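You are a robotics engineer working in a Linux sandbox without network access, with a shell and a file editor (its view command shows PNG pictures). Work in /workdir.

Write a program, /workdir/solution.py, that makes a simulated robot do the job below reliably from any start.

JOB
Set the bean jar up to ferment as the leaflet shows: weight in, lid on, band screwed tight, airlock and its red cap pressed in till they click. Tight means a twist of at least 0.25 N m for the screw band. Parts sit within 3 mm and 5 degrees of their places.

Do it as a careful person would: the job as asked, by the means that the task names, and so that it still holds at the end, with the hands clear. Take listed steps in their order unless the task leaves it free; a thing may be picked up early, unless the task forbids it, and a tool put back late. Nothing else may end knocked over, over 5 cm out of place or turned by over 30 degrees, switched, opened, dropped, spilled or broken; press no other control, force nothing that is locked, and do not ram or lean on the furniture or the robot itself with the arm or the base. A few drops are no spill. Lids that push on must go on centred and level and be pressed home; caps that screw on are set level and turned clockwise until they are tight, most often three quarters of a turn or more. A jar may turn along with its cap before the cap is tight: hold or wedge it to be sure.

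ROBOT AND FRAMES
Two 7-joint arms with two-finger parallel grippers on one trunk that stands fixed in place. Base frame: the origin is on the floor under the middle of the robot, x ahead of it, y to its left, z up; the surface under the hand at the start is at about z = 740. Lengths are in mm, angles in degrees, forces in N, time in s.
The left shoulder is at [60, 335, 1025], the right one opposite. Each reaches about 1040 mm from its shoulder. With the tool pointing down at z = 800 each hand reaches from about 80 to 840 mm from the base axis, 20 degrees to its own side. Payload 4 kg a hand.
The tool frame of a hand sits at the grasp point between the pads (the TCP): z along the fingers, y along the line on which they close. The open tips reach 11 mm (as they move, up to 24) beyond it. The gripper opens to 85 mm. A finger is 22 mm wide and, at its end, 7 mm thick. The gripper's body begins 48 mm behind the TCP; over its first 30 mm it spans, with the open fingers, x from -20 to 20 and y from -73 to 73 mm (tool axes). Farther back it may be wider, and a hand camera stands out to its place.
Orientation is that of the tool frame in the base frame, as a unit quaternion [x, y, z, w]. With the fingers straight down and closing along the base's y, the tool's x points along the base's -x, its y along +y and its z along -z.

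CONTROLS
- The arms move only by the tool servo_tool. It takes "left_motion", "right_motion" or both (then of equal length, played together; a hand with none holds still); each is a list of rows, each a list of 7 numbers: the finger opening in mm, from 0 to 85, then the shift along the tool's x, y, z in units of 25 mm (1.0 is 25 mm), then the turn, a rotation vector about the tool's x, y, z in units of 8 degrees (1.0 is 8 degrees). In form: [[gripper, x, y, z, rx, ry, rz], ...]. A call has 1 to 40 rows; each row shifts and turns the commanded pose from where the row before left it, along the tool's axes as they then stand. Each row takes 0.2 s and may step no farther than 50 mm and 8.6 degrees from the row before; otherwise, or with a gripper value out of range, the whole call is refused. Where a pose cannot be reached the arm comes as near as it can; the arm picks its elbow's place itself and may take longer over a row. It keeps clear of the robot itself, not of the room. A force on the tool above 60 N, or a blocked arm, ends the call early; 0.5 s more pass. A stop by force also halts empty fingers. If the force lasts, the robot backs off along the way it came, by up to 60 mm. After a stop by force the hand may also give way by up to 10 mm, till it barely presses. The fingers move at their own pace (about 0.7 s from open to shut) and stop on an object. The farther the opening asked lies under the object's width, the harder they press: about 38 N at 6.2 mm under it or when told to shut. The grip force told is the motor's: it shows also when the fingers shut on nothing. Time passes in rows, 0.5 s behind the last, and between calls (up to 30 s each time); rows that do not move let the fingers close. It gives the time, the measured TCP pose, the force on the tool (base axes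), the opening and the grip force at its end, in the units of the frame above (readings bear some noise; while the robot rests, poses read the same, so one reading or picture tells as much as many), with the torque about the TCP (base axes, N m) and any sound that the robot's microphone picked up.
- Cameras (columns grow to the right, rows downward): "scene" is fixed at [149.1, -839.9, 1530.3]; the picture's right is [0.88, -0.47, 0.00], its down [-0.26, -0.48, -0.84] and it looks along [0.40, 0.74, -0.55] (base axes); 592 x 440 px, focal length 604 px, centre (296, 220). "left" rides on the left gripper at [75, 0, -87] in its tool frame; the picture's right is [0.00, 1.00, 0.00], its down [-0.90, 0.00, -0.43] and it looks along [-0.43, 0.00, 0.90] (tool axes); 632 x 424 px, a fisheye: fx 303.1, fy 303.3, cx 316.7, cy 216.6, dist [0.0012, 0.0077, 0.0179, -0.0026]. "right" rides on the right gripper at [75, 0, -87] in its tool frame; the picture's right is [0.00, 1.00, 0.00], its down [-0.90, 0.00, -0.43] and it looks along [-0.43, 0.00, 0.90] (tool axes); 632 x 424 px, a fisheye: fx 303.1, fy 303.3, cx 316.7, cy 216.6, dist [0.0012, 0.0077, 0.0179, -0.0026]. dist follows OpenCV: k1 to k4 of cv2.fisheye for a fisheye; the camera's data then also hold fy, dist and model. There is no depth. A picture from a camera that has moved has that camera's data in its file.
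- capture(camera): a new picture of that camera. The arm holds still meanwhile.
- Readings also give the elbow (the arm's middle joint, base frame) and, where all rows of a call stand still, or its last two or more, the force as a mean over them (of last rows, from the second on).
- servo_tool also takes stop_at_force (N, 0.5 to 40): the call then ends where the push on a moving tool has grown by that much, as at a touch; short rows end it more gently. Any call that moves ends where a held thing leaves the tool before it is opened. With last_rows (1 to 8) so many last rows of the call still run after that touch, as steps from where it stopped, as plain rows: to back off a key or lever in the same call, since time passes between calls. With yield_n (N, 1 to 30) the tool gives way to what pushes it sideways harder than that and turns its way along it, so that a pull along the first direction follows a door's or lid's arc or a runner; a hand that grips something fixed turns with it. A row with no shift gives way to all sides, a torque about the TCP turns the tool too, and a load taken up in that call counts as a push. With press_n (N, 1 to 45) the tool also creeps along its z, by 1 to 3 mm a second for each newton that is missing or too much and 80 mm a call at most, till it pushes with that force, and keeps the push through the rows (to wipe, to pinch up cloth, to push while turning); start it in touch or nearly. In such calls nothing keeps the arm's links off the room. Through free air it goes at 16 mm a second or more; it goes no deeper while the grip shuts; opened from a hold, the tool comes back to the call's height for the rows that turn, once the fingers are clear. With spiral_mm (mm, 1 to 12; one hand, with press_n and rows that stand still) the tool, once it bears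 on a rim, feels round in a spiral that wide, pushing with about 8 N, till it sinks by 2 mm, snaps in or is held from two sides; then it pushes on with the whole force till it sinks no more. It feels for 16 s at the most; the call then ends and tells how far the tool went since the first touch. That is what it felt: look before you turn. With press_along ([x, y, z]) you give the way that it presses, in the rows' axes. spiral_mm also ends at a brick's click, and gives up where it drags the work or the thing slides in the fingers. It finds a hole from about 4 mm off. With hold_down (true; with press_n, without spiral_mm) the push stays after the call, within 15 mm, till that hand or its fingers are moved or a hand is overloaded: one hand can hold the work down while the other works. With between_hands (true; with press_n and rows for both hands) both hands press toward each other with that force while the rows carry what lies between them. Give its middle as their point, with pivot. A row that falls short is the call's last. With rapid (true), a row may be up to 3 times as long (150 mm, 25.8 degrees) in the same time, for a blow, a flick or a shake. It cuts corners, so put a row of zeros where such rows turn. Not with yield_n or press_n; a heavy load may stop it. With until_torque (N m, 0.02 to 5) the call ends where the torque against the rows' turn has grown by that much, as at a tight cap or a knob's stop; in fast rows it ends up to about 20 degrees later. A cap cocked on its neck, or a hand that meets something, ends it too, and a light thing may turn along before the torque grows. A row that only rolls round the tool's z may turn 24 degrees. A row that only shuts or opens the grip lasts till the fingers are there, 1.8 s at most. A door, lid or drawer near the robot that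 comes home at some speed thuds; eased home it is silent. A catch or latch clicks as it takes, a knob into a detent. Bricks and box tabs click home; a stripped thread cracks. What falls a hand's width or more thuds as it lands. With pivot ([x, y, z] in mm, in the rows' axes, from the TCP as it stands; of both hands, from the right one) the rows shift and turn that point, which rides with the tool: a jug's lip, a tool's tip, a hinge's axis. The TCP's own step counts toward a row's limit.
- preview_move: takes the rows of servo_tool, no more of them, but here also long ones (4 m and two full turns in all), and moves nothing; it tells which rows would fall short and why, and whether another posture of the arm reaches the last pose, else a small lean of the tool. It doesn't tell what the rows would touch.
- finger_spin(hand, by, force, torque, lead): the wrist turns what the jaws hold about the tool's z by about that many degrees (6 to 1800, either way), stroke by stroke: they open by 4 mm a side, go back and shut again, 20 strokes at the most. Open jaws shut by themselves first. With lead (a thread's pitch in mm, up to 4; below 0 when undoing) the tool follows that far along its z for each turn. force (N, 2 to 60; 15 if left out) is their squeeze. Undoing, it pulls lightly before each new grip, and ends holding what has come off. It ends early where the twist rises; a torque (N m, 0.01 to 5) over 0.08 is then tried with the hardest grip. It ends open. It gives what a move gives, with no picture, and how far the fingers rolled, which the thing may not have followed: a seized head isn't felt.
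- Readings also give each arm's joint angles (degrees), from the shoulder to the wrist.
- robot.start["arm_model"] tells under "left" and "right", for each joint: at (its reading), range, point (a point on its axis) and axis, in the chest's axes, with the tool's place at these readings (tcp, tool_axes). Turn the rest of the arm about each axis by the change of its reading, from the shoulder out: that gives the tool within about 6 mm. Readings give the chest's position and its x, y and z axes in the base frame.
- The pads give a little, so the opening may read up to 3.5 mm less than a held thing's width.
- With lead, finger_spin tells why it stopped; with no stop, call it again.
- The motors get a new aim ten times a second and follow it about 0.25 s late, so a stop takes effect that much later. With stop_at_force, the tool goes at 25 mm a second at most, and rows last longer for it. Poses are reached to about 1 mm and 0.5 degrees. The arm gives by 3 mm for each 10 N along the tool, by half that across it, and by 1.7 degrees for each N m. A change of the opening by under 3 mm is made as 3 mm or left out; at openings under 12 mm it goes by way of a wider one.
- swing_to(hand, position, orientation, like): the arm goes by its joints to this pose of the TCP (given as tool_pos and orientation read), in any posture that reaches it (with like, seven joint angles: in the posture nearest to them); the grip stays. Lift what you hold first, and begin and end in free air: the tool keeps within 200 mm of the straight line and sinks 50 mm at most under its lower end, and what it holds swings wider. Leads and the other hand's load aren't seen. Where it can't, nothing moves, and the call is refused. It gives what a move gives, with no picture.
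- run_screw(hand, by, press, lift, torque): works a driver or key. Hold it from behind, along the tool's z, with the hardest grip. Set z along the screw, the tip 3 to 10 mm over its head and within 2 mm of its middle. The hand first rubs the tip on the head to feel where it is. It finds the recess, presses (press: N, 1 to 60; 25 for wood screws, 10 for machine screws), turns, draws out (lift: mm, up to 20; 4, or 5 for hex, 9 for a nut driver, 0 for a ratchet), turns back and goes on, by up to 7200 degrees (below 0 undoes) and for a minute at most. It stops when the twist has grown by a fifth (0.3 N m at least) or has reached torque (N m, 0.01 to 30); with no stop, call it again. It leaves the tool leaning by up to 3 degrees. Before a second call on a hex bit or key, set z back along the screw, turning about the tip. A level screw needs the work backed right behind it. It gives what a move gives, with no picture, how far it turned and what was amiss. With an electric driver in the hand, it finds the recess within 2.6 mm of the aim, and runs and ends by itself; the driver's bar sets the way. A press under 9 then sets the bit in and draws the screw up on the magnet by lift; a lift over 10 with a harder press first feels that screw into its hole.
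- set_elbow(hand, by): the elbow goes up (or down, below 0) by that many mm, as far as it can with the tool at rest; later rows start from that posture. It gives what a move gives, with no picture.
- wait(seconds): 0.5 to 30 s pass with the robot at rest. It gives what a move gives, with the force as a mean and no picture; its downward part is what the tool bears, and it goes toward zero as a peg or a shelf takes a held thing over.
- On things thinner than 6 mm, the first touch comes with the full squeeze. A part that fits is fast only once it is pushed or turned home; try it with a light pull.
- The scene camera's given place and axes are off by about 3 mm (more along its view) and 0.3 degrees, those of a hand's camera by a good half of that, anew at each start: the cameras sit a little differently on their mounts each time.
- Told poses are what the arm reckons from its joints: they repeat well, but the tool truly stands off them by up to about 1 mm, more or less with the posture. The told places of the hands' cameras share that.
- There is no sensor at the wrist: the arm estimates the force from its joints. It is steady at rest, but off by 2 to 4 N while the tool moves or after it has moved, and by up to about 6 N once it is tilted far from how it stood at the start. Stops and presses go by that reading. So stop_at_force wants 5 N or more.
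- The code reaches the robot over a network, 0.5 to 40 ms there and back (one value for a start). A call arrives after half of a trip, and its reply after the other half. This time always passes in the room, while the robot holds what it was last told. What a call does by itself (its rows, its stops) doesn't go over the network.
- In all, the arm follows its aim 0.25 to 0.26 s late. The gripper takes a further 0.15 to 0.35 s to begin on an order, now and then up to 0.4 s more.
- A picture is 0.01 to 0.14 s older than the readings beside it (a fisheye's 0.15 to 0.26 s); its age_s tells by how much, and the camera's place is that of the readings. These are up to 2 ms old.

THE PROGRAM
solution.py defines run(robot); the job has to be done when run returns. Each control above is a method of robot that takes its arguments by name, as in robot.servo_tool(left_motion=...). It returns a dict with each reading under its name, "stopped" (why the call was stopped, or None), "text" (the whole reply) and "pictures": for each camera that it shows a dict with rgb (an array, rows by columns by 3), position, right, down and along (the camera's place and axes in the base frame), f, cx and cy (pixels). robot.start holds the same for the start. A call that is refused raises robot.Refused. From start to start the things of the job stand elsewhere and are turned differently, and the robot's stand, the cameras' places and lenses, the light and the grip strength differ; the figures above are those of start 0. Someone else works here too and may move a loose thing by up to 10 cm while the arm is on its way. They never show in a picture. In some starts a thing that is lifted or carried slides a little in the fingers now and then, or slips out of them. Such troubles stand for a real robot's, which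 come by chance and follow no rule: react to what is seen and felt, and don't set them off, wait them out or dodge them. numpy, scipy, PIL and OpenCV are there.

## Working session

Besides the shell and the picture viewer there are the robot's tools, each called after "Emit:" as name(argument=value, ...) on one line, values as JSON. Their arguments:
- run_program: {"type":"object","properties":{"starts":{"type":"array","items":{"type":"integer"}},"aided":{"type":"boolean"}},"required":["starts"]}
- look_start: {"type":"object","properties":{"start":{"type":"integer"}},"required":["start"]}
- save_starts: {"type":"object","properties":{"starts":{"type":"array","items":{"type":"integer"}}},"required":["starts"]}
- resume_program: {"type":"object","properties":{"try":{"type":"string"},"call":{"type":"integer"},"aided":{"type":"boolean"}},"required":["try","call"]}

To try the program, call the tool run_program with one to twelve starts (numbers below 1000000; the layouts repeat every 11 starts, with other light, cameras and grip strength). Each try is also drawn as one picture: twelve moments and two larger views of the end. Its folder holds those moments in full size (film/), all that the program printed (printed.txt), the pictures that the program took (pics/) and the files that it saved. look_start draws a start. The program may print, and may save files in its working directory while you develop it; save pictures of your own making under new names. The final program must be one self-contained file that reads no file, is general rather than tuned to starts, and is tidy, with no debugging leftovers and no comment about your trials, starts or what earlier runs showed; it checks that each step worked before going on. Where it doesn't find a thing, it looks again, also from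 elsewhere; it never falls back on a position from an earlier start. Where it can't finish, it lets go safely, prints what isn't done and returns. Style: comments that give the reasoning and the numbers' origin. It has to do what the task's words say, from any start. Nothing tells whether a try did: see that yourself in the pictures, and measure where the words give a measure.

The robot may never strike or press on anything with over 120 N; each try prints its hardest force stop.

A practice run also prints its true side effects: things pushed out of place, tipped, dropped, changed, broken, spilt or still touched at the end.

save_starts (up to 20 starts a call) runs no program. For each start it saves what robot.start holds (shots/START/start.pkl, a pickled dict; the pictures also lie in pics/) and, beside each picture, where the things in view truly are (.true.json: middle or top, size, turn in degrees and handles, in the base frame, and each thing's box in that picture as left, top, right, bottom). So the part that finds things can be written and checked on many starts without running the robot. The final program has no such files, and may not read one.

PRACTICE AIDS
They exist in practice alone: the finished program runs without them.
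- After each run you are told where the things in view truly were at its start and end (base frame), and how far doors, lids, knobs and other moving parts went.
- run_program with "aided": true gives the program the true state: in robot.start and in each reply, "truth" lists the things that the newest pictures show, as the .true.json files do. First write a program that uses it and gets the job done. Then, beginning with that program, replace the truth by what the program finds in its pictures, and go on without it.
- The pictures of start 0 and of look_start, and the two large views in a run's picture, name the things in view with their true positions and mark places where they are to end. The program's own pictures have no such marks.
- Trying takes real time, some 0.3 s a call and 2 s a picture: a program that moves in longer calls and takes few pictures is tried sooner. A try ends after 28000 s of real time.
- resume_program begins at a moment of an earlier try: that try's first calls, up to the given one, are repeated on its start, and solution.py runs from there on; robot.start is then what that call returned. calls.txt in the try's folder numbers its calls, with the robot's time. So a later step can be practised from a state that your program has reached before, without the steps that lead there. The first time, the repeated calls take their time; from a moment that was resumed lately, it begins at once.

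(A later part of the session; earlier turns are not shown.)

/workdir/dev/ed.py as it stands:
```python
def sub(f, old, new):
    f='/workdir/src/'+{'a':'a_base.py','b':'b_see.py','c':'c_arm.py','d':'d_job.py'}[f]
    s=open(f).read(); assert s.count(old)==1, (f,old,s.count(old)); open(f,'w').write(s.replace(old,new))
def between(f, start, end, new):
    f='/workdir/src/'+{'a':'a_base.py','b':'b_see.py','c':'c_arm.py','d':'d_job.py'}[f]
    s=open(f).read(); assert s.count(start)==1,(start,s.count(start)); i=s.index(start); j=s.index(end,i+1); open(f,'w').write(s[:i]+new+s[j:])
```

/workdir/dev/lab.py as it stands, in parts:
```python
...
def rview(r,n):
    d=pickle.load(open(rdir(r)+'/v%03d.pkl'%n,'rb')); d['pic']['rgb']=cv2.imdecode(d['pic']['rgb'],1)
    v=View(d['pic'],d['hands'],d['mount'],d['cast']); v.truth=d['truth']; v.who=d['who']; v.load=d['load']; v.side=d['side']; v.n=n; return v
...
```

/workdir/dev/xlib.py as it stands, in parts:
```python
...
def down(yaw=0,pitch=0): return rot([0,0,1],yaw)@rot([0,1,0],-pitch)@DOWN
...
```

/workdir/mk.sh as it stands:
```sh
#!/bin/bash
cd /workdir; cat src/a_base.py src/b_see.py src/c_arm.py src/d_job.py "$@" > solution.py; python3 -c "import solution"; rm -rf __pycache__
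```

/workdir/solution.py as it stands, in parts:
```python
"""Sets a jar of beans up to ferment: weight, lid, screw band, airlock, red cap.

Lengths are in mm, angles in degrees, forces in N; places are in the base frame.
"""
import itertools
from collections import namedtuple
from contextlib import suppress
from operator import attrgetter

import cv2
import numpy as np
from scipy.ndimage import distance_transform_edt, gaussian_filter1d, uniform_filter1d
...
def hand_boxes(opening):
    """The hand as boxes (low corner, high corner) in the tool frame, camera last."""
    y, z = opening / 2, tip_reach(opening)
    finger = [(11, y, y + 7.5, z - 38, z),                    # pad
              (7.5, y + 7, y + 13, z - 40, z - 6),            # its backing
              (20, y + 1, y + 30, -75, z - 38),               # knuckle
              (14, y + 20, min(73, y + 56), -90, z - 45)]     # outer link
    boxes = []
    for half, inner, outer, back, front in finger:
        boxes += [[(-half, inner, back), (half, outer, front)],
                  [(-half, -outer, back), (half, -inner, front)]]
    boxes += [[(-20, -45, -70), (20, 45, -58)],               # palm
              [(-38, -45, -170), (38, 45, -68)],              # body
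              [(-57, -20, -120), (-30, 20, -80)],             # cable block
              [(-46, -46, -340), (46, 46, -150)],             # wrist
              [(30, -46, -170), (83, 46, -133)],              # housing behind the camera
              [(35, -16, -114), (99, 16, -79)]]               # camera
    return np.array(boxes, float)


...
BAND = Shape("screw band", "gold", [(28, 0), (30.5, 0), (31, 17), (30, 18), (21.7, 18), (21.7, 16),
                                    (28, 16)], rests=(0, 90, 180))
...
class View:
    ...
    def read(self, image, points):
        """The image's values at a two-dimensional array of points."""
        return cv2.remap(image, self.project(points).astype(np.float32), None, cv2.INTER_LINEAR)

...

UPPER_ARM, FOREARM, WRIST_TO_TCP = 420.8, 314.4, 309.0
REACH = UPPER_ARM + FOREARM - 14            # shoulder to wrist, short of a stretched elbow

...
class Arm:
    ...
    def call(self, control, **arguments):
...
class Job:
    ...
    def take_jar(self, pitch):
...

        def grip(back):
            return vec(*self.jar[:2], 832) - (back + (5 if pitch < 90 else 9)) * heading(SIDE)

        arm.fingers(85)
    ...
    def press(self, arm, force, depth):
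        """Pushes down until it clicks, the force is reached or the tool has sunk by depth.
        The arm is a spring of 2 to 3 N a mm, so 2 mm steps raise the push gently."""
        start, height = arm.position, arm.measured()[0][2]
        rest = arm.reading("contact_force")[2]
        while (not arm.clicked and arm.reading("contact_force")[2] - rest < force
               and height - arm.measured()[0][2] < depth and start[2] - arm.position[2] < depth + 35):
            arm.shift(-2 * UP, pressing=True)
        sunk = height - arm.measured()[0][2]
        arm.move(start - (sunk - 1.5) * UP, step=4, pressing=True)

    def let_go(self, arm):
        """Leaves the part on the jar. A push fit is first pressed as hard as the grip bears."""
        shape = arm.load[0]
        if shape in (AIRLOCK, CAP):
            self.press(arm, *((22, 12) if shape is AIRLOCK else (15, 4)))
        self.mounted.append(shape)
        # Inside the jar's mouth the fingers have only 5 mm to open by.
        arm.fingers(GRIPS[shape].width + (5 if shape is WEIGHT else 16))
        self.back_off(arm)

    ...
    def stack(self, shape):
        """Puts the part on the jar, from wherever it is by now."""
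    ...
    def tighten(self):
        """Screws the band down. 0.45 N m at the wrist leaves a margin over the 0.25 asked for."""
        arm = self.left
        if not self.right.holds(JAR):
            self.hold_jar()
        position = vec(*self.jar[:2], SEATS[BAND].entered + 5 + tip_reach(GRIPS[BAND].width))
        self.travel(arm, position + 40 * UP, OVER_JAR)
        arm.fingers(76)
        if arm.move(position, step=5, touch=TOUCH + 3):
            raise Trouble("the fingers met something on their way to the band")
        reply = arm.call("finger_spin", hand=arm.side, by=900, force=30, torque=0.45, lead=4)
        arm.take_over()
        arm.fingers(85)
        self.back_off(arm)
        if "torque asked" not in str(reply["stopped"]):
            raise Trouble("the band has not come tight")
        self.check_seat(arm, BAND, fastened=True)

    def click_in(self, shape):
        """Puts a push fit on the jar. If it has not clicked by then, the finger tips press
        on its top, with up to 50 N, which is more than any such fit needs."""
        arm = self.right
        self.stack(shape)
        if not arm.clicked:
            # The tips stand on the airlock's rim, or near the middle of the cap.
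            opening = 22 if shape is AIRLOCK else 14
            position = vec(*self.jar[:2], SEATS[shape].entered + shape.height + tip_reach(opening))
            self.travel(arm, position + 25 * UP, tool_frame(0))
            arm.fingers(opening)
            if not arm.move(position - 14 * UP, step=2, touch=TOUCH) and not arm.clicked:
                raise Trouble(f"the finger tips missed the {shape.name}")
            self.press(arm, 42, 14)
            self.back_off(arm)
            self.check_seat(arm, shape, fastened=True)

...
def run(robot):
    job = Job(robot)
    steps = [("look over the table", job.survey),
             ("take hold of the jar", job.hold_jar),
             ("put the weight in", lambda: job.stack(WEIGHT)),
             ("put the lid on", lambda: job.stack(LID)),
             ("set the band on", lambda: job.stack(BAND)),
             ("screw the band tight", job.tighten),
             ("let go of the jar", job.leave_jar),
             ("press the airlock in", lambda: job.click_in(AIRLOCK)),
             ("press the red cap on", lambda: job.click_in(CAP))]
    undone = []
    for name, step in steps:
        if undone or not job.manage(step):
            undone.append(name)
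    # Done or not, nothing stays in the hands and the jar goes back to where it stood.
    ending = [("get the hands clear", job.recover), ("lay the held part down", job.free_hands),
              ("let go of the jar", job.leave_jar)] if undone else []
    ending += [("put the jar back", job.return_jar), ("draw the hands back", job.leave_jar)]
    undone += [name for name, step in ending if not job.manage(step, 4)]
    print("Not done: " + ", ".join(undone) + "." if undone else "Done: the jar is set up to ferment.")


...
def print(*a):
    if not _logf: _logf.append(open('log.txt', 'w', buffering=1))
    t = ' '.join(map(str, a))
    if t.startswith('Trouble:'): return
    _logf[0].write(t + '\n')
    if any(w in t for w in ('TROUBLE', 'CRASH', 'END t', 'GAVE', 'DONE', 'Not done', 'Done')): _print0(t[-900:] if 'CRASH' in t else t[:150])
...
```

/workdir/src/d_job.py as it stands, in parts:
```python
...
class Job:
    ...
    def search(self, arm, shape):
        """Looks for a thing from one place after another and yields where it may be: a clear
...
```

```bash
cd /workdir/dev && cat > e16.py <<'E'
from ed import *
sub('d','self.press(arm, 42, 14)','self.press(arm, 51, 14)')
sub('d','''on its top, with up to 50 N, which is more than any such fit needs."""''',
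 '''on its top with up to 51 N: the 45 N of the stiffest fit, plus what the reading errs by."""''')
sub('d','The arm is a spring of 2 to 3 N a mm, so','The arm is a spring of about 2 N a mm, so')
sub('d','''        """Screws the band down. 0.45 N m at the wrist leaves a margin over the 0.25 asked for."""
        arm = self.left
''','''        """Sets the band on and screws it down, while the right hand keeps the jar from turning."""
        arm = self.left
        self.stack(BAND)
''')
sub('d','''        reply = arm.call("finger_spin"''','''        # The thread's pitch is 4 mm, and 900 degrees are more than it has. 0.45 N m at the
        # wrist leaves a margin over the 0.25 asked for.
        reply = arm.call("finger_spin"''')
sub('d','''             ("set the band on", lambda: job.stack(BAND)),
''','')
sub('d','''        def grip(back):
            return''','''        def grip(back):
            # At 832 the pads lie just under the jar's shoulder, so that it hangs upright from them.
            return''')
sub('d','''        """Leaves the part on the jar. A push fit is first pressed as hard as the grip bears."""''',
'''        """Leaves the part on the jar. A push fit is first pressed as hard as the pads bear without
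        sliding, so that it stands by itself; often that makes it click."""''')
sub('c','''UPPER_ARM, FOREARM, WRIST_TO_TCP = 420.8, 314.4, 309.0
''','''UPPER_ARM, FOREARM, WRIST_TO_TCP = 420.8, 314.4, 309.0      # between the joints of the arm's model
''')
sub('a','''    """The hand as boxes (low corner, high corner) in the tool frame, camera last."""''',
'''    """The hand as boxes (low corner, high corner) in the tool frame, camera last. The sizes
    are from the robot's description and from how one hand looks in the other's camera."""''')
between('a','"""Sets a jar','import itertools','''"""Sets a jar of beans up to ferment: weight, lid, screw band, airlock, red cap.

The hand cameras find each thing roughly by its colour, then exactly by fitting its outline.
The right hand brings the jar to where both hands reach and holds it, while the left hand puts
the weight, the lid and the band on and screws the band tight. The right hand then presses the
airlock and its cap in and takes the jar back. Each step is checked by sight, touch or sound,
and is tried again, from wherever things lie by then, if it has not worked.

Lengths are in mm, angles in degrees, forces in N; places are in the base frame.
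"""
''')
E
python3 e16.py; cd ..; awk 'length>120' src/*.py; ./mk.sh; grep -n -i "start \|trial\|run[s ]\|debug\|TODO\|earlier" solution.py | head -20
python3 - <<'E'
import ast,collections
src=open('/workdir/solution.py').read(); t=ast.parse(src)
use=collections.Counter()
for n in ast.walk(t):
    if isinstance(n,ast.Name) and isinstance(n.ctx,ast.Load): use[n.id]+=1
    if isinstance(n,ast.Attribute) and isinstance(n.ctx,ast.Load): use[n.attr]+=1
defs=set()
for n in ast.walk(t):
    if isinstance(n,(ast.FunctionDef,ast.ClassDef)): defs.add(n.name)
    if isinstance(n,ast.Name) and isinstance(n.ctx,ast.Store): defs.add(n.id)
    if isinstance(n,ast.Attribute) and isinstance(n.ctx,ast.Store): defs.add(n.attr)
    if isinstance(n,ast.alias): defs.add(n.asname or n.name)
    if isinstance(n,ast.arg): defs.add(n.arg)
print('unused:',sorted(d for d in defs if not use[d]))
for f in ast.walk(t):
    if isinstance(f,ast.FunctionDef):
        st={n.id for n in ast.walk(f) if isinstance(n,ast.Name) and isinstance(n.ctx,ast.Store)}|{a.arg for a in f.args.args}
        ld={n.id for n in ast.walk(f) if isinstance(n,ast.Name) and isinstance(n.ctx,ast.Load)}
        if st-ld-{'_','self'}: print(f.name,st-ld-{'_','self'})
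E
grep -n "lead=4\|pitch" -r /workdir/runs/042_start90/log.txt | head -3; grep -h "finger_spin" runs/04[12]*/log.txt | sed 's/.*|\(.*|.*\)/\1/' | cut -c1-130 | sort | uniq -c | sort -rn | head -30
```

```text
799:        """Runs through the poses. With touch (N) it ends at a contact and tells whether it did.
1483:            start = shape.resting(aim, over).centre - rotation @ held.centre
1484:            arm.follow(arm.course([start + 6 * UP, start], rotation, step=12))
1490:            arm.move(start + 10 * UP, step=5)
1502:        arm.move(start - (sunk - 1.5) * UP, step=4, pressing=True)
unused: ['_', '__init__', 'run']
     14  the twist at the wrist rose to the torque asked for |  532.0
      3  the twist at the wrist rose to the torque asked for |  542.0
      3  the twist at the wrist rose to the torque asked for |  531.0
      2  the twist at the wrist rose to the torque asked for |  570.0
      1  the twist at the wrist rose to the torque asked for |  541.0
      1  the twist at the wrist rose to the torque asked for |  538.0
```

```bash
cd /workdir/dev && python3 - <<'E'
from ed import *
sub('a',"are from the robot's description and from how one hand looks in the other's camera.","are from the robot's description and from how the hands look in the pictures.")
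E
cd .. && rm -rf src_v6 && cp -r src src_v6 && ./mk.sh dev/hook.py dev/prov.py
```

```text
(no output)
```

Emit:
run_program(starts=[79,88,74,76,82,84,81,80], aided=true)

```text
start 79: the program ran to its end; ended at 824 s after 570 calls; force stops 0; side effects: none; picture: runs/043_start79/film.png
truly, at the start (base frame, mm): bean jar middle [729.0, -91.0, 807.0], turned -74.0 degrees; pickle weight middle [770.0, 90.0, 761.0], turned -16.0 degrees; vented lid middle [627.0, 19.0, 756.0], turned -161.0 degrees; screw band middle [669.0, 142.0, 757.0], turned 18.0 degrees; airlock middle [743.0, -195.0, 764.0], turned -109.0 degrees; airlock cap middle [708.0, -350.0, 755.0], turned 172.0 degrees; pale green peg board middle [730.0, -272.0, 754.0], turned -94.0 degrees
truly, at the end (base frame, mm): bean jar middle [730.0, -90.0, 807.0], turned -75.0 degrees; pickle weight middle [730.0, -90.0, 855.0], turned 24.0 degrees; vented lid middle [730.0, -90.0, 880.0], turned -56.0 degrees; screw band middle [730.0, -90.0, 871.0], turned -168.0 degrees; airlock middle [730.0, -90.0, 920.0], turned -105.0 degrees; pale green peg board middle [730.0, -272.0, 754.0], turned -94.0 degrees; pale green board middle [746.0, 110.0, 744.0], turned -90.0 degrees
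DONE plan {'weight': 'mid', 'lid': 'mid'}
DONE provoke weight mid at [595.4 32.8 941.6]
 101.0 #72 TROUBLE travel<hover: the weight slipped out of the fingers
DONE provoke lid mid at [515.7 -9.1 946.4]
 212.3 #148 TROUBLE travel<hover: the lid slipped out of the fingers
 307.3 #212 TROUBLE grasp<pick_up: the fingers met something on their way to the lid
 683.4 #462 TROUBLE travel<hover: the red cap slipped out of the fingers
Done: the jar is set up to ferment.
END t 824 calls 568 pics 121

start 88: the program ran to its end; ended at 549 s after 381 calls; force stops 0; side effects: none; picture: runs/043_start88/film.png
truly, at the start (base frame, mm): bean jar middle [660.0, -24.0, 807.0], turned -70.0 degrees; pickle weight middle [619.0, 216.0, 761.0], turned -174.0 degrees; vented lid middle [674.0, 282.0, 759.0], turned 83.0 degrees; screw band middle [584.0, 119.0, 755.0], turned -170.0 degrees; airlock middle [653.0, -143.0, 764.0], turned -107.0 degrees; airlock cap middle [732.0, -229.0, 755.0], turned -171.0 degrees; pale green peg board middle [685.0, -196.0, 754.0], turned -95.0 degrees
truly, at the end (base frame, mm): bean jar middle [660.0, -23.0, 807.0], turned -68.0 degrees; pickle weight middle [660.0, -23.0, 855.0], turned 177.0 degrees; vented lid middle [660.0, -23.0, 880.0], turned 64.0 degrees; screw band middle [660.0, -23.0, 871.0], turned -35.0 degrees; airlock middle [660.0, -23.0, 921.0], turned -110.0 degrees; airlock cap middle [660.0, -23.0, 964.0], turned -147.0 degrees; pale green peg board middle [685.0, -196.0, 754.0], turned -95.0 degrees; pale green board middle [698.0, 182.0, 744.0], turned -99.0 degrees
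DONE plan {'lid': 'over', 'red cap': 'mid'}
DONE provoke lid over at [478.4 -37.0 882.1]
 151.6 #108 TROUBLE put_on<stack: the lid slipped out of the fingers
 416.3 #276 TROUBLE travel<hover: the red cap slipped out of the fingers
 440.5 #294 TROUBLE grasp<pick_up: the red cap slipped out of the fingers
Done: the jar is set up to ferment.
END t 549 calls 379 pics 78

start 74: the program ran to its end; ended at 512 s after 382 calls; force stops 0; side effects: ferment band on the floor; picture: runs/043_start74/film.png
truly, at the start (base frame, mm): bean jar middle [677.0, -79.0, 807.0], turned -83.0 degrees; pickle weight middle [707.0, 84.0, 761.0], turned 102.0 degrees; vented lid middle [784.0, 209.0, 759.0], turned 65.0 degrees; screw band middle [583.0, 75.0, 755.0], turned -46.0 degrees; airlock middle [651.0, -363.0, 764.0], turned -16.0 degrees; airlock cap middle [713.0, -303.0, 755.0], turned -138.0 degrees; pale green board middle [698.0, 146.0, 744.0], turned -91.0 degrees; pale green peg board middle [689.0, -265.0, 754.0], turned -96.0 degrees
truly, at the end (base frame, mm): bean jar middle [676.0, -80.0, 807.0], turned -83.0 degrees; pickle weight middle [675.0, -80.0, 855.0], turned 101.0 degrees; vented lid middle [676.0, -80.0, 880.0], turned 50.0 degrees; airlock middle [651.0, -363.0, 764.0], turned -16.0 degrees; airlock cap middle [713.0, -303.0, 755.0], turned -138.0 degrees; pale green peg board middle [689.0, -265.0, 754.0], turned -96.0 degrees; pale green board middle [698.0, 146.0, 744.0], turned -91.0 degrees
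DONE plan {'weight': 'over', 'screw band': 'end'}
DONE provoke weight over at [468.9 -52.1 882.7]
 107.3 #75 TROUBLE put_on<stack: the weight slipped out of the fingers
 173.1 #128 TROUBLE grasp<pick_up: the screw band is no longer where it was
DONE provoke screw band end at [415.8 -31.2 914.8]
 209.0 #154 TROUBLE travel<hover: the screw band slipped out of the fingers
 251.7 #186 TROUBLE close_views<look_closely: the left hand cannot get a close look
 251.7 #186 TROUBLE locate<grasp: the screw band is not made out anywhere
 299.7 #219 TROUBLE close_views<look_closely: the left hand cannot get a close look
 299.7 #219 TROUBLE locate<grasp: the screw band is not made out anywhere
 334.6 #247 TROUBLE close_views<look_closely: the left hand cannot get a close look
 334.6 #247 TROUBLE locate<grasp: the screw band is not made out anywhere
 370.8 #275 TROUBLE close_views<look_closely: the left hand cannot get a close look
 370.8 #275 TROUBLE locate<grasp: the screw band is not made out anywhere
 407.5 #303 TROUBLE close_views<look_closely: the left hand cannot get a close look
 407.5 #303 TROUBLE locate<grasp: the screw band is not made out anywhere
 444.0 #331 TROUBLE close_views<look_closely: the left hand cannot get a close look
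 444.0 #331 TROUBLE locate<grasp: the screw band is not made out anywhere
Not done: screw the band tight, let go of the jar, press the airlock in, press the red cap on.
END t 512 calls 379 pics 98

start 76: the program ran to its end; ended at 631 s after 423 calls; force stops 0; side effects: none; picture: runs/043_start76/film.png
truly, at the start (base frame, mm): bean jar middle [723.0, -169.0, 807.0], turned -66.0 degrees; pickle weight middle [623.0, 40.0, 758.0], turned 5.0 degrees; vented lid middle [740.0, 145.0, 759.0], turned -100.0 degrees; screw band middle [765.0, -12.0, 757.0], turned -171.0 degrees; airlock middle [716.0, -359.0, 764.0], turned 43.0 degrees; airlock cap middle [695.0, -267.0, 755.0], turned -155.0 degrees
truly, at the end (base frame, mm): bean jar middle [722.0, -165.0, 807.0], turned -67.0 degrees; pickle weight middle [723.0, -166.0, 855.0], turned -23.0 degrees; vented lid middle [723.0, -165.0, 880.0], turned -115.0 degrees; screw band middle [722.0, -165.0, 871.0], turned -72.0 degrees; airlock middle [723.0, -165.0, 920.0], turned -76.0 degrees; airlock cap middle [723.0, -165.0, 964.0], turned -171.0 degrees; pale green peg board middle [743.0, -339.0, 754.0], turned -89.0 degrees
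DONE plan {'lid': 'end', 'red cap': 'over'}
DONE provoke lid end at [431.7 -23.3 896.0]
 158.5 #107 TROUBLE travel<hover: the lid slipped out of the fingers
 399.9 #241 TROUBLE travel<travel: the airlock slipped out of the fingers
DONE provoke red cap over at [487.8 -44.1 974.5]
 537.7 #348 TROUBLE put_on<stack: the red cap slipped out of the fingers
Done: the jar is set up to ferment.
END t 631 calls 420 pics 88

start 82: the program ran to its end; ended at 657 s after 442 calls; force stops 0; side effects: none; picture: runs/043_start82/film.png
truly, at the start (base frame, mm): bean jar middle [710.0, -114.0, 807.0], turned -80.0 degrees; pickle weight middle [864.0, 28.0, 759.0], turned -165.0 degrees; vented lid middle [710.0, 179.0, 759.0], turned 178.0 degrees; screw band middle [682.0, 24.0, 757.0], turned -164.0 degrees; airlock middle [711.0, -376.0, 764.0], turned 42.0 degrees; airlock cap middle [781.0, -325.0, 755.0], turned 180.0 degrees; pale green board middle [746.0, 110.0, 744.0], turned -90.0 degrees
truly, at the end (base frame, mm): bean jar middle [711.0, -113.0, 807.0], turned -83.0 degrees; pickle weight middle [710.0, -115.0, 855.0], turned -89.0 degrees; vented lid middle [711.0, -113.0, 880.0], turned 169.0 degrees; screw band middle [711.0, -113.0, 871.0], turned 20.0 degrees; airlock middle [711.0, -113.0, 920.0], turned -31.0 degrees; airlock cap middle [711.0, -113.0, 964.0], turned 167.0 degrees; pale green peg board middle [742.0, -282.0, 754.0], turned -89.0 degrees; pale green board middle [746.0, 110.0, 744.0], turned -90.0 degrees
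DONE plan {'airlock': 'mid', 'weight': 'over'}
DONE provoke weight over at [478.8 -41.0 883.3]
 147.4 #99 TROUBLE put_on<stack: the weight slipped out of the fingers
 351.3 #213 TROUBLE swing<travel: the airlock slipped out of the fingers
DONE provoke airlock mid at [476.0 -200.3 919.4]
 392.6 #240 TROUBLE travel<hover: the airlock slipped out of the fingers
Done: the jar is set up to ferment.
END t 657 calls 439 pics 88

start 84: the program ran to its end; ended at 705 s after 454 calls; force stops 0; side effects: none; picture: runs/043_start84/film.png
truly, at the start (base frame, mm): bean jar middle [711.0, 39.0, 807.0], turned -110.0 degrees; pickle weight middle [845.0, 107.0, 758.0], turned -99.0 degrees; vented lid middle [707.0, 261.0, 759.0], turned 72.0 degrees; screw band middle [655.0, 170.0, 757.0], turned -171.0 degrees; airlock middle [706.0, -253.0, 764.0], turned 56.0 degrees; airlock cap middle [625.0, -151.0, 753.0], turned -80.0 degrees; pale green board middle [727.0, 203.0, 744.0], turned -86.0 degrees
truly, at the end (base frame, mm): bean jar middle [712.0, 40.0, 807.0], turned -110.0 degrees; pickle weight middle [713.0, 39.0, 855.0], turned -41.0 degrees; vented lid middle [712.0, 41.0, 880.0], turned 28.0 degrees; screw band middle [712.0, 40.0, 871.0], turned -106.0 degrees; airlock middle [713.0, 41.0, 920.0], turned -109.0 degrees; airlock cap middle [713.0, 41.0, 964.0], turned -78.0 degrees; pale green board middle [727.0, 203.0, 744.0], turned -86.0 degrees; pale green peg board middle [746.0, -190.0, 754.0], turned -90.0 degrees
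DONE plan {'airlock': 'over', 'screw band': 'mid'}
DONE provoke screw band mid at [478.2 25.1 909.7]
 241.1 #166 TROUBLE travel<hover: the screw band slipped out of the fingers
DONE provoke airlock over at [479.1 -40.1 899.6]
 429.2 #250 TROUBLE put_on<stack: the airlock slipped out of the fingers
 456.1 #268 TROUBLE check_seat<stack: the airlock does not sit on the jar as it should
Done: the jar is set up to ferment.
END t 705 calls 451 pics 95

start 81: the program ran to its end; ended at 747 s after 489 calls; force stops 0; side effects: none; picture: runs/043_start81/film.png
truly, at the start (base frame, mm): bean jar middle [661.0, -13.0, 807.0], turned -105.0 degrees; pickle weight middle [766.0, 251.0, 761.0], turned 171.0 degrees; vented lid middle [582.0, 176.0, 759.0], turned 99.0 degrees; screw band middle [727.0, 125.0, 757.0], turned 172.0 degrees; airlock middle [711.0, -279.0, 764.0], turned 137.0 degrees; airlock cap middle [794.0, -138.0, 752.0], turned -126.0 degrees; pale green board middle [680.0, 164.0, 744.0], turned -79.0 degrees
truly, at the end (base frame, mm): bean jar middle [661.0, -13.0, 807.0], turned -105.0 degrees; pickle weight middle [661.0, -12.0, 855.0], turned 161.0 degrees; vented lid middle [661.0, -13.0, 880.0], turned 99.0 degrees; screw band middle [661.0, -13.0, 871.0], turned -70.0 degrees; airlock middle [661.0, -13.0, 920.0], turned -110.0 degrees; airlock cap middle [661.0, -13.0, 964.0], turned -67.0 degrees; pale green peg board middle [676.0, -230.0, 754.0], turned -96.0 degrees; pale green board middle [680.0, 164.0, 744.0], turned -79.0 degrees
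DONE plan {'red cap': 'mid', 'screw band': 'end'}
DONE provoke screw band end at [421.8 -17.5 914.1]
 189.2 #138 TROUBLE travel<hover: the screw band slipped out of the fingers
DONE provoke red cap mid at [423.3 -88.7 969.4]
 489.8 #314 TROUBLE travel<hover: the red cap slipped out of the fingers
Done: the jar is set up to ferment.
END t 748 calls 487 pics 104

start 80: the program ran to its end; ended at 574 s after 396 calls; force stops 0; side effects: none; picture: runs/043_start80/film.png
truly, at the start (base frame, mm): bean jar middle [675.0, -85.0, 807.0], turned -100.0 degrees; pickle weight middle [702.0, 56.0, 761.0], turned -118.0 degrees; vented lid middle [761.0, 174.0, 759.0], turned -16.0 degrees; screw band middle [581.0, 15.0, 755.0], turned -164.0 degrees; airlock middle [677.0, -331.0, 764.0], turned 150.0 degrees; airlock cap middle [600.0, -197.0, 755.0], turned 26.0 degrees; pale green peg board middle [647.0, -282.0, 754.0], turned -97.0 degrees
truly, at the end (base frame, mm): bean jar middle [675.0, -85.0, 807.0], turned -101.0 degrees; pickle weight middle [675.0, -85.0, 855.0], turned -119.0 degrees; vented lid middle [675.0, -85.0, 880.0], turned -29.0 degrees; screw band middle [675.0, -85.0, 871.0], turned -21.0 degrees; airlock middle [676.0, -84.0, 921.0], turned -110.0 degrees; airlock cap middle [676.0, -84.0, 964.0], turned 10.0 degrees; pale green peg board middle [647.0, -282.0, 754.0], turned -97.0 degrees; pale green board middle [697.0, 91.0, 744.0], turned -92.0 degrees
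DONE plan {'lid': 'mid', 'red cap': 'mid'}
 140.2 #100 TROUBLE grasp<pick_up: the lid is no longer where it was
DONE provoke lid mid at [502.1 33.2 893.7]
 175.4 #127 TROUBLE travel<hover: the lid slipped out of the fingers
DONE provoke red cap mid at [599.7 -197.6 998.7]
 460.8 #310 TROUBLE travel<hover: the red cap slipped out of the fingers
Done: the jar is set up to ferment.
END t 574 calls 394 pics 83
```

```bash
cd /workdir && cat > dev/t16.py <<'E'
import glob,re
for d in sorted(glob.glob('/workdir/runs/03[3-9]_*')+glob.glob('/workdir/runs/04*')):
    try: L=open(d+'/log.txt').read().split('\n')
    except Exception: continue
    for i,l in enumerate(L):
        m=re.search(r'TROUBLE (\S+): the (.*) slipped out',l)
        if not m: continue
        name=m.group(2); pos=re.search(r'pos (\[.*?\])',L[i+1]); prov='provoke' in L[i-1]
        tg=[float(x.split()[0]) for x in L[:i] if 'grasp<pick_up' in x and 'fit' in x and name[-7:] in x]
        nxt=next((x for x in L[i:] if 'fit' in x and 'grasp<pick_up' in x and name[-7:] in x),None)
        print(d.split('/')[-1].replace('_start','.'),'P' if prov else '-','%-10s'%name,'%-14s'%m.group(1),'dt %4.1f'%(float(L[i+1].split()[0])-tg[-1] if tg else -1),pos and pos.group(1),'->',nxt and re.search(r' c (\[.*?\])',nxt).group(1), nxt and re.search(r'tilt (\S+)',nxt).group(1))
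E
python3 dev/t16.py; cd dev; python3 - <<'E'
from lab import *
v=rview('43.74',36); print(v.who)
for n in range(34,48):
    v=rview('43.74',n); print(n,v.who,v.hands[0][0])
E
```

```text
033.45 - weight     grasp<pick_up  dt  2.7 [722.8 84.6 841.5] -> [721.7 82.1 761.4] 0.6
033.49 - red cap    travel<put_on  dt  6.1 [737.1 -324.6 1033.4] -> [758.7 -326.2 755.8] 0.1
035.45 - weight     travel<hover   dt  5.9 [618.4 48.1 980.2] -> [671.5 61.1 761.4] 0.5
035.45 - airlock    travel<travel  dt  6.1 [580.7 -348.1 892.9] -> [794.5 -533.3 755.6] 89.4
035.51 - airlock    travel<travel  dt  7.4 [580.2 -318.0 911.1] -> [588.9 -190.0 755.3] 89.4
035.55 - airlock    travel<travel  dt  8.5 [520.0 -350.1 949.7] -> [581.4 -404.6 755.6] 89.3
038.60 - weight     grasp<pick_up  dt  2.5 [500.6 260.2 830.7] -> [503.2 249.5 752.9] 0.2
039.62 - weight     grasp<pick_up  dt  3.1 [841.2 107.3 844.7] -> [851.4 80.4 753.1] 0.1
039.62 - airlock    travel<travel  dt  5.6 [650.0 -278.3 864.1] -> [382.5 -627.4 755.3] 89.2
039.62 - airlock    travel<travel  dt  6.9 [455.0 -471.9 893.3] -> [495.3 -547.1 755.1] 89.5
039.62 - airlock    swing<travel   dt 10.9 [600.0 -350.0 980.0] -> [571.0 -355.4 755.3] 89.1
039.65 - weight     look<pick_up   dt  3.6 [617.0 39.0 837.3] -> [608.8 47.0 752.8] 0.1
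039.65 - airlock    look<pick_up   dt  3.9 [712.0 -365.5 831.1] -> [720.1 -357.1 763.5] 89.6
039.68 - airlock    swing<travel   dt 11.6 [624.8 -344.3 975.9] -> [632.1 -342.5 763.5] 89.4
039.68 - red cap    travel<hover   dt  6.0 [708.2 -349.9 987.2] -> [684.1 -345.9 755.7] 0.2
039.70 - airlock    travel<travel  dt  8.3 [519.7 -349.6 949.9] -> [625.6 -350.6 755.2] 90.7
040.55 - red cap    travel<hover   dt  9.9 [614.8 -158.9 1039.7] -> [641.0 -197.7 755.7] 0.2
041.76 - weight     travel<hover   dt  7.1 [576.3 25.0 980.3] -> [571.7 22.2 752.6] 133.1
041.76 - weight     grasp<pick_up  dt  3.0 [500.0 276.5 832.0] -> [500.9 280.0 752.9] 0.3
041.77 - airlock    travel<travel  dt  6.4 [585.2 -238.7 888.1] -> [605.6 -244.2 763.5] 89.6
042.85 - lid        travel<hover   dt  6.9 [746.0 198.8 980.7] -> [755.8 214.7 759.8] 0.2
042.88 - airlock    swing<travel   dt 15.8 [624.9 -342.1 974.9] -> [764.5 -285.2 763.4] 89.9
042.93 - airlock    travel<travel  dt  6.9 [593.1 -359.3 903.1] -> [586.0 -557.3 755.6] 89.4
043.74 P weight     put_on<stack   dt 18.5 [469.0 -51.6 970.3] -> None None
043.74 P screw band travel<hover   dt 12.2 [412.4 -31.5 939.1] -> None None
043.76 P lid        travel<hover   dt 14.0 [430.9 -23.3 928.6] -> [362.0 -73.7 751.8] 0.5
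043.76 - airlock    travel<travel  dt  8.3 [519.8 -349.0 950.5] -> [477.1 -354.8 755.4] 89.4
043.76 P red cap    put_on<stack   dt 21.0 [488.2 -43.6 1050.8] -> None None
043.79 P weight     travel<hover   dt 11.8 [595.8 32.5 980.0] -> [601.8 1.5 752.4] 133.0
043.79 P lid        travel<hover   dt 11.3 [512.2 -13.1 980.7] -> [527.4 -41.4 751.7] 179.3
043.79 - red cap    travel<hover   dt  8.5 [650.6 -294.5 1040.4] -> [664.8 -310.5 756.1] 0.2
043.80 P lid        travel<hover   dt 11.8 [502.4 33.4 928.1] -> [501.9 30.7 751.8] 0.4
043.80 P red cap    travel<hover   dt 12.6 [600.7 -197.4 1024.9] -> [600.0 -196.8 755.7] 0.2
043.81 P screw band travel<hover   dt 15.8 [422.3 -17.6 936.2] -> [398.7 3.7 748.7] 0.3
043.81 P red cap    travel<hover   dt 12.0 [423.2 -89.0 996.0] -> [419.8 -114.3 748.0] 175.4
043.82 P weight     put_on<stack   dt 16.4 [477.7 -39.9 970.4] -> None None
043.82 - airlock    swing<travel   dt 10.2 [534.6 -379.2 942.3] -> [539.0 -376.3 755.4] 89.3
043.82 P airlock    travel<hover   dt 18.8 [470.9 -214.4 972.4] -> [526.0 -196.9 755.2] 89.3
043.84 P screw band travel<hover   dt 13.9 [477.6 25.4 932.4] -> [475.7 29.3 749.5] 0.4
043.84 P airlock    put_on<stack   dt 31.8 [474.5 -51.8 1053.9] -> [478.9 -40.0 934.6] 1.2
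043.88 P lid        put_on<stack   dt 18.1 [477.9 -37.9 967.0] -> None None
043.88 - red cap    travel<hover   dt  9.6 [644.1 -177.9 1039.2] -> [672.1 -179.1 755.9] 0.1
043.88 - red cap    grasp<pick_up  dt  3.1 [672.4 -178.3 829.2] -> [671.9 -178.1 755.9] 0.1
grasp<pick_up
34 close_views<look_closely [547.7  36.8 836.1]
35 close_views<look_closely [556.3 -72.9 836.8]
36 grasp<pick_up [562.6 -20.1 818.3]
37 grasp<pick_up [551.4 -20.  764.4]
38 pick_up<stack [550.7 -19.7 819.2]
39 close_views<look_closely [354.9 -49.6 884.5]
40 close_views<look_closely [434.1  26.7 884.1]
41 overlook<search [ 601.9  169.3 1019.3]
42 overlook<search [ 461.1  170.  1019.8]
43 overlook<search [ 381.9  249.6 1020. ]
44 overlook<search [ 383.6  519.7 1019.9]
45 overlook<search [ 662.2  449.8 1019.6]
46 overlook<search [ 720.8  149.2 1019.7]
47 overlook<search [ 600.9    0.7 1018.9]
```

```bash
cd /workdir/dev && python3 - <<'E'
from ed import *
sub('d','''             ("screw the band tight", job.tighten),
             ("let go of the jar", job.leave_jar),''','''             ("screw the band on tight", job.tighten),
             ("clear the way for the airlock", job.leave_jar),''')
E
cd .. && rm -rf src_v6 && cp -r src src_v6 && ./mk.sh && tail -24 solution.py && grep -c "" solution.py && grep -n "open(\|pickle\|truth\|print(" solution.py; md5sum solution.py
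```

```text
                print(f"Trouble: {trouble}.")
        return False


def run(robot):
    job = Job(robot)
    steps = [("look over the table", job.survey),
             ("take hold of the jar", job.hold_jar),
             ("put the weight in", lambda: job.stack(WEIGHT)),
             ("put the lid on", lambda: job.stack(LID)),
             ("screw the band on tight", job.tighten),
             ("clear the way for the airlock", job.leave_jar),
             ("press the airlock in", lambda: job.click_in(AIRLOCK)),
             ("press the red cap on", lambda: job.click_in(CAP))]
    undone = []
    for name, step in steps:
        if undone or not job.manage(step):
            undone.append(name)
    # Done or not, nothing stays in the hands and the jar goes back to where it stood.
    ending = [("get the hands clear", job.recover), ("lay the held part down", job.free_hands),
              ("let go of the jar", job.leave_jar)] if undone else []
    ending += [("put the jar back", job.return_jar), ("draw the hands back", job.leave_jar)]
    undone += [name for name, step in ending if not job.manage(step, 4)]
    print("Not done: " + ", ".join(undone) + "." if undone else "Done: the jar is set up to ferment.")
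1667
1644:                print(f"Trouble: {trouble}.")
1667:    print("Not done: " + ", ".join(undone) + "." if undone else "Done: the jar is set up to ferment.")
132ed20631eb45d70a45df3d92aae4a6  solution.py
```

Emit:
run_program(starts=[100,101,102,103,104,105,106,107,108,109,110])

```text
start 100: the program ran to its end; ended at 473 s after 303 calls; force stops 0; side effects: none; picture: runs/044_start100/film.png
truly, at the start (base frame, mm): bean jar middle [657.0, -66.0, 807.0], turned -110.0 degrees; pickle weight middle [725.0, 83.0, 761.0], turned -40.0 degrees; vented lid middle [785.0, 191.0, 759.0], turned 16.0 degrees; screw band middle [577.0, 122.0, 757.0], turned 121.0 degrees; airlock middle [648.0, -342.0, 764.0], turned 165.0 degrees; airlock cap middle [740.0, -255.0, 755.0], turned 86.0 degrees; pale green peg board middle [654.0, -258.0, 754.0], turned -102.0 degrees
truly, at the end (base frame, mm): bean jar middle [660.0, -66.0, 807.0], turned -112.0 degrees; pickle weight middle [660.0, -66.0, 855.0], turned -40.0 degrees; vented lid middle [660.0, -66.0, 880.0], turned -3.0 degrees; screw band middle [660.0, -66.0, 871.0], turned -83.0 degrees; airlock middle [660.0, -66.0, 920.0], turned -100.0 degrees; airlock cap middle [660.0, -66.0, 964.0], turned 75.0 degrees; pale green peg board middle [654.0, -258.0, 754.0], turned -102.0 degrees; pale green board middle [689.0, 114.0, 744.0], turned -93.0 degrees
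Done: the jar is set up to ferment.

start 101: the program ran to its end; ended at 741 s after 496 calls; force stops 0; side effects: none; picture: runs/044_start101/film.png
truly, at the start (base frame, mm): bean jar middle [729.0, -91.0, 807.0], turned -74.0 degrees; pickle weight middle [770.0, 90.0, 761.0], turned -16.0 degrees; vented lid middle [627.0, 19.0, 756.0], turned -161.0 degrees; screw band middle [669.0, 142.0, 757.0], turned 18.0 degrees; airlock middle [743.0, -195.0, 764.0], turned -109.0 degrees; airlock cap middle [708.0, -350.0, 755.0], turned 172.0 degrees; pale green peg board middle [730.0, -272.0, 754.0], turned -94.0 degrees; pale green board middle [746.0, 110.0, 744.0], turned -90.0 degrees
truly, at the end (base frame, mm): bean jar middle [729.0, -93.0, 807.0], turned -77.0 degrees; pickle weight middle [729.0, -94.0, 855.0], turned -13.0 degrees; vented lid middle [729.0, -92.0, 880.0], turned 157.0 degrees; screw band middle [729.0, -93.0, 871.0], turned -170.0 degrees; airlock middle [729.0, -92.0, 921.0], turned 79.0 degrees; airlock cap middle [729.0, -92.0, 964.0], turned -81.0 degrees; pale green peg board middle [730.0, -272.0, 754.0], turned -94.0 degrees; pale green board middle [746.0, 110.0, 744.0], turned -90.0 degrees
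Trouble: the weight slipped out of the fingers.
Trouble: the airlock slipped out of the fingers.
Trouble: the red cap slipped out of the fingers.
Trouble: the right arm did not get where it was sent.
Trouble: the red cap slipped out of the fingers.
Done: the jar is set up to ferment.

start 102: the program ran to its end; ended at 987 s after 629 calls; force stops 0; side effects: ferment airlock on the floor; picture: runs/044_start102/film.png
truly, at the start (base frame, mm): bean jar middle [675.0, -85.0, 807.0], turned -100.0 degrees; pickle weight middle [702.0, 56.0, 761.0], turned -118.0 degrees; vented lid middle [761.0, 174.0, 759.0], turned -16.0 degrees; screw band middle [581.0, 15.0, 755.0], turned -164.0 degrees; airlock middle [677.0, -331.0, 764.0], turned 150.0 degrees; airlock cap middle [600.0, -197.0, 755.0], turned 26.0 degrees; pale green peg board middle [647.0, -282.0, 754.0], turned -97.0 degrees; pale green board middle [697.0, 91.0, 744.0], turned -92.0 degrees
truly, at the end (base frame, mm): bean jar middle [676.0, -84.0, 807.0], turned -100.0 degrees; pickle weight middle [676.0, -83.0, 855.0], turned -121.0 degrees; vented lid middle [675.0, -83.0, 880.0], turned -22.0 degrees; screw band middle [676.0, -84.0, 871.0], turned -33.0 degrees; airlock cap middle [600.0, -197.0, 755.0], turned 26.0 degrees; pale green peg board middle [647.0, -282.0, 754.0], turned -97.0 degrees; pale green board middle [697.0, 91.0, 744.0], turned -92.0 degrees
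Trouble: the airlock slipped out of the fingers.
Trouble: the airlock is not made out anywhere.
Trouble: the airlock is not made out anywhere.
Trouble: the airlock is not made out anywhere.
Trouble: the airlock is not made out anywhere.
Trouble: the airlock is not made out anywhere.
Trouble: the airlock is not made out anywhere.
Trouble: the airlock is not made out anywhere.
Not done: press the airlock in, press the red cap on.

start 103: the program ran to its end; ended at 625 s after 416 calls; force stops 0; side effects: none; picture: runs/044_start103/film.png
truly, at the start (base frame, mm): bean jar middle [661.0, -13.0, 807.0], turned -105.0 degrees; pickle weight middle [766.0, 251.0, 761.0], turned 171.0 degrees; vented lid middle [582.0, 176.0, 759.0], turned 99.0 degrees; screw band middle [727.0, 125.0, 757.0], turned 172.0 degrees; airlock middle [711.0, -279.0, 764.0], turned 137.0 degrees; airlock cap middle [794.0, -138.0, 752.0], turned -126.0 degrees; pale green peg board middle [676.0, -230.0, 754.0], turned -96.0 degrees
truly, at the end (base frame, mm): bean jar middle [660.0, -14.0, 807.0], turned -101.0 degrees; pickle weight middle [660.0, -14.0, 855.0], turned 163.0 degrees; vented lid middle [659.0, -13.0, 880.0], turned 91.0 degrees; screw band middle [660.0, -14.0, 871.0], turned -15.0 degrees; airlock middle [659.0, -13.0, 921.0], turned -109.0 degrees; airlock cap middle [659.0, -14.0, 964.0], turned -12.0 degrees; pale green peg board middle [676.0, -230.0, 754.0], turned -96.0 degrees; pale green board middle [680.0, 164.0, 744.0], turned -79.0 degrees
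Trouble: the red cap slipped out of the fingers.
Done: the jar is set up to ferment.

start 104: the program ran to its end; ended at 522 s after 335 calls; force stops 0; side effects: none; picture: runs/044_start104/film.png
truly, at the start (base frame, mm): bean jar middle [710.0, -114.0, 807.0], turned -80.0 degrees; pickle weight middle [864.0, 28.0, 759.0], turned -165.0 degrees; vented lid middle [710.0, 179.0, 759.0], turned 178.0 degrees; screw band middle [682.0, 24.0, 757.0], turned -164.0 degrees; airlock middle [711.0, -376.0, 764.0], turned 42.0 degrees; airlock cap middle [781.0, -325.0, 755.0], turned 180.0 degrees; pale green peg board middle [742.0, -282.0, 754.0], turned -89.0 degrees
truly, at the end (base frame, mm): bean jar middle [710.0, -114.0, 807.0], turned -80.0 degrees; pickle weight middle [711.0, -114.0, 855.0], turned -97.0 degrees; vented lid middle [711.0, -113.0, 880.0], turned 166.0 degrees; screw band middle [710.0, -114.0, 871.0], turned 21.0 degrees; airlock middle [711.0, -113.0, 920.0], turned -109.0 degrees; airlock cap middle [711.0, -113.0, 964.0], turned 180.0 degrees; pale green peg board middle [742.0, -282.0, 754.0], turned -89.0 degrees; pale green board middle [746.0, 110.0, 744.0], turned -90.0 degrees
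Done: the jar is set up to ferment.

start 105: the program ran to its end; ended at 598 s after 402 calls; force stops 0; side effects: none; picture: runs/044_start105/film.png
truly, at the start (base frame, mm): bean jar middle [660.0, -59.0, 807.0], turned -81.0 degrees; pickle weight middle [616.0, 89.0, 761.0], turned -116.0 degrees; vented lid middle [758.0, 255.0, 759.0], turned 121.0 degrees; screw band middle [604.0, 188.0, 757.0], turned -15.0 degrees; airlock middle [646.0, -342.0, 764.0], turned 5.0 degrees; airlock cap middle [607.0, -228.0, 755.0], turned 135.0 degrees; pale green peg board middle [696.0, -240.0, 754.0], turned -90.0 degrees; pale green board middle [689.0, 171.0, 744.0], turned -93.0 degrees
truly, at the end (base frame, mm): bean jar middle [660.0, -57.0, 807.0], turned -82.0 degrees; pickle weight middle [661.0, -57.0, 855.0], turned -120.0 degrees; vented lid middle [660.0, -57.0, 880.0], turned 116.0 degrees; screw band middle [660.0, -57.0, 871.0], turned 143.0 degrees; airlock middle [660.0, -57.0, 920.0], turned 81.0 degrees; airlock cap middle [660.0, -57.0, 964.0], turned 145.0 degrees; pale green peg board middle [696.0, -240.0, 754.0], turned -90.0 degrees; pale green board middle [689.0, 171.0, 744.0], turned -93.0 degrees
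Trouble: the airlock slipped out of the fingers.
Trouble: the right arm was stopped: stopped in row 1 (right hand): the held thing left the tool; the commanded pose is now the measured one.
Done: the jar is set up to ferment.

start 106: the program ran to its end; ended at 590 s after 395 calls; force stops 0; side effects: none; picture: runs/044_start106/film.png
truly, at the start (base frame, mm): bean jar middle [711.0, 39.0, 807.0], turned -110.0 degrees; pickle weight middle [845.0, 106.0, 758.0], turned -99.0 degrees; vented lid middle [707.0, 261.0, 759.0], turned 72.0 degrees; screw band middle [655.0, 170.0, 757.0], turned -171.0 degrees; airlock middle [706.0, -254.0, 764.0], turned 56.0 degrees; airlock cap middle [625.0, -151.0, 753.0], turned -80.0 degrees; pale green board middle [727.0, 203.0, 744.0], turned -86.0 degrees
truly, at the end (base frame, mm): bean jar middle [711.0, 39.0, 807.0], turned -109.0 degrees; pickle weight middle [710.0, 39.0, 855.0], turned -7.0 degrees; vented lid middle [711.0, 39.0, 880.0], turned 41.0 degrees; screw band middle [711.0, 39.0, 871.0], turned 2.0 degrees; airlock middle [711.0, 40.0, 921.0], turned -112.0 degrees; airlock cap middle [711.0, 40.0, 964.0], turned -80.0 degrees; pale green board middle [727.0, 203.0, 744.0], turned -86.0 degrees; pale green peg board middle [746.0, -190.0, 754.0], turned -90.0 degrees
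Trouble: the screw band is no longer where it was.
Done: the jar is set up to ferment.

start 107: the program ran to its end; ended at 496 s after 328 calls; force stops 0; side effects: none; picture: runs/044_start107/film.png
truly, at the start (base frame, mm): bean jar middle [677.0, -80.0, 807.0], turned -83.0 degrees; pickle weight middle [707.0, 84.0, 761.0], turned 102.0 degrees; vented lid middle [785.0, 209.0, 759.0], turned 65.0 degrees; screw band middle [583.0, 75.0, 755.0], turned -46.0 degrees; airlock middle [651.0, -363.0, 764.0], turned -16.0 degrees; airlock cap middle [713.0, -303.0, 755.0], turned -138.0 degrees; pale green peg board middle [689.0, -265.0, 754.0], turned -96.0 degrees
truly, at the end (base frame, mm): bean jar middle [677.0, -79.0, 807.0], turned -82.0 degrees; pickle weight middle [678.0, -78.0, 855.0], turned 103.0 degrees; vented lid middle [677.0, -78.0, 880.0], turned 56.0 degrees; screw band middle [677.0, -79.0, 871.0], turned 110.0 degrees; airlock middle [677.0, -78.0, 920.0], turned -98.0 degrees; airlock cap middle [677.0, -78.0, 964.0], turned -138.0 degrees; pale green peg board middle [689.0, -265.0, 754.0], turned -96.0 degrees; pale green board middle [698.0, 146.0, 744.0], turned -91.0 degrees
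Done: the jar is set up to ferment.

start 108: the program ran to its end; ended at 487 s after 325 calls; force stops 0; side effects: none; picture: runs/044_start108/film.png
truly, at the start (base frame, mm): bean jar middle [690.0, -15.0, 807.0], turned -83.0 degrees; pickle weight middle [704.0, 149.0, 761.0], turned -20.0 degrees; vented lid middle [732.0, 269.0, 759.0], turned 105.0 degrees; screw band middle [604.0, 129.0, 757.0], turned -35.0 degrees; airlock middle [575.0, -249.0, 764.0], turned 36.0 degrees; airlock cap middle [662.0, -168.0, 755.0], turned -97.0 degrees; pale green peg board middle [681.0, -252.0, 754.0], turned -97.0 degrees; pale green board middle [664.0, 195.0, 744.0], turned -78.0 degrees
truly, at the end (base frame, mm): bean jar middle [691.0, -14.0, 807.0], turned -84.0 degrees; pickle weight middle [691.0, -15.0, 855.0], turned -22.0 degrees; vented lid middle [690.0, -14.0, 880.0], turned 79.0 degrees; screw band middle [691.0, -14.0, 871.0], turned 139.0 degrees; airlock middle [690.0, -14.0, 920.0], turned -112.0 degrees; airlock cap middle [690.0, -14.0, 964.0], turned -119.0 degrees; pale green board middle [664.0, 195.0, 744.0], turned -78.0 degrees; pale green peg board middle [681.0, -252.0, 754.0], turned -97.0 degrees
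Done: the jar is set up to ferment.

start 109: the program ran to its end; ended at 530 s after 353 calls; force stops 0; side effects: none; picture: runs/044_start109/film.png
truly, at the start (base frame, mm): bean jar middle [723.0, -169.0, 807.0], turned -66.0 degrees; pickle weight middle [623.0, 40.0, 758.0], turned 5.0 degrees; vented lid middle [740.0, 145.0, 759.0], turned -100.0 degrees; screw band middle [765.0, -12.0, 757.0], turned -171.0 degrees; airlock middle [716.0, -359.0, 764.0], turned 43.0 degrees; airlock cap middle [695.0, -267.0, 755.0], turned -155.0 degrees; pale green board middle [744.0, 58.0, 744.0], turned -77.0 degrees
truly, at the end (base frame, mm): bean jar middle [724.0, -168.0, 807.0], turned -66.0 degrees; pickle weight middle [724.0, -168.0, 855.0], turned -26.0 degrees; vented lid middle [725.0, -168.0, 880.0], turned -114.0 degrees; screw band middle [724.0, -168.0, 871.0], turned 16.0 degrees; airlock middle [725.0, -168.0, 920.0], turned -110.0 degrees; airlock cap middle [725.0, -168.0, 964.0], turned -166.0 degrees; pale green peg board middle [743.0, -339.0, 754.0], turned -89.0 degrees
Done: the jar is set up to ferment.

start 110: the program ran to its end; ended at 491 s after 328 calls; force stops 0; side effects: none; picture: runs/044_start110/film.png
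truly, at the start (base frame, mm): bean jar middle [660.0, -24.0, 807.0], turned -70.0 degrees; pickle weight middle [619.0, 216.0, 761.0], turned -174.0 degrees; vented lid middle [674.0, 282.0, 759.0], turned 83.0 degrees; screw band middle [584.0, 119.0, 755.0], turned -170.0 degrees; airlock middle [653.0, -143.0, 764.0], turned -107.0 degrees; airlock cap middle [732.0, -229.0, 755.0], turned -171.0 degrees
truly, at the end (base frame, mm): bean jar middle [660.0, -23.0, 807.0], turned -69.0 degrees; pickle weight middle [660.0, -23.0, 855.0], turned 175.0 degrees; vented lid middle [660.0, -24.0, 880.0], turned 63.0 degrees; screw band middle [660.0, -23.0, 871.0], turned -36.0 degrees; airlock middle [660.0, -23.0, 921.0], turned -110.0 degrees; airlock cap middle [660.0, -23.0, 964.0], turned 148.0 degrees; pale green peg board middle [685.0, -196.0, 754.0], turned -95.0 degrees; pale green board middle [698.0, 182.0, 744.0], turned -99.0 degrees
Done: the jar is set up to ferment.
```

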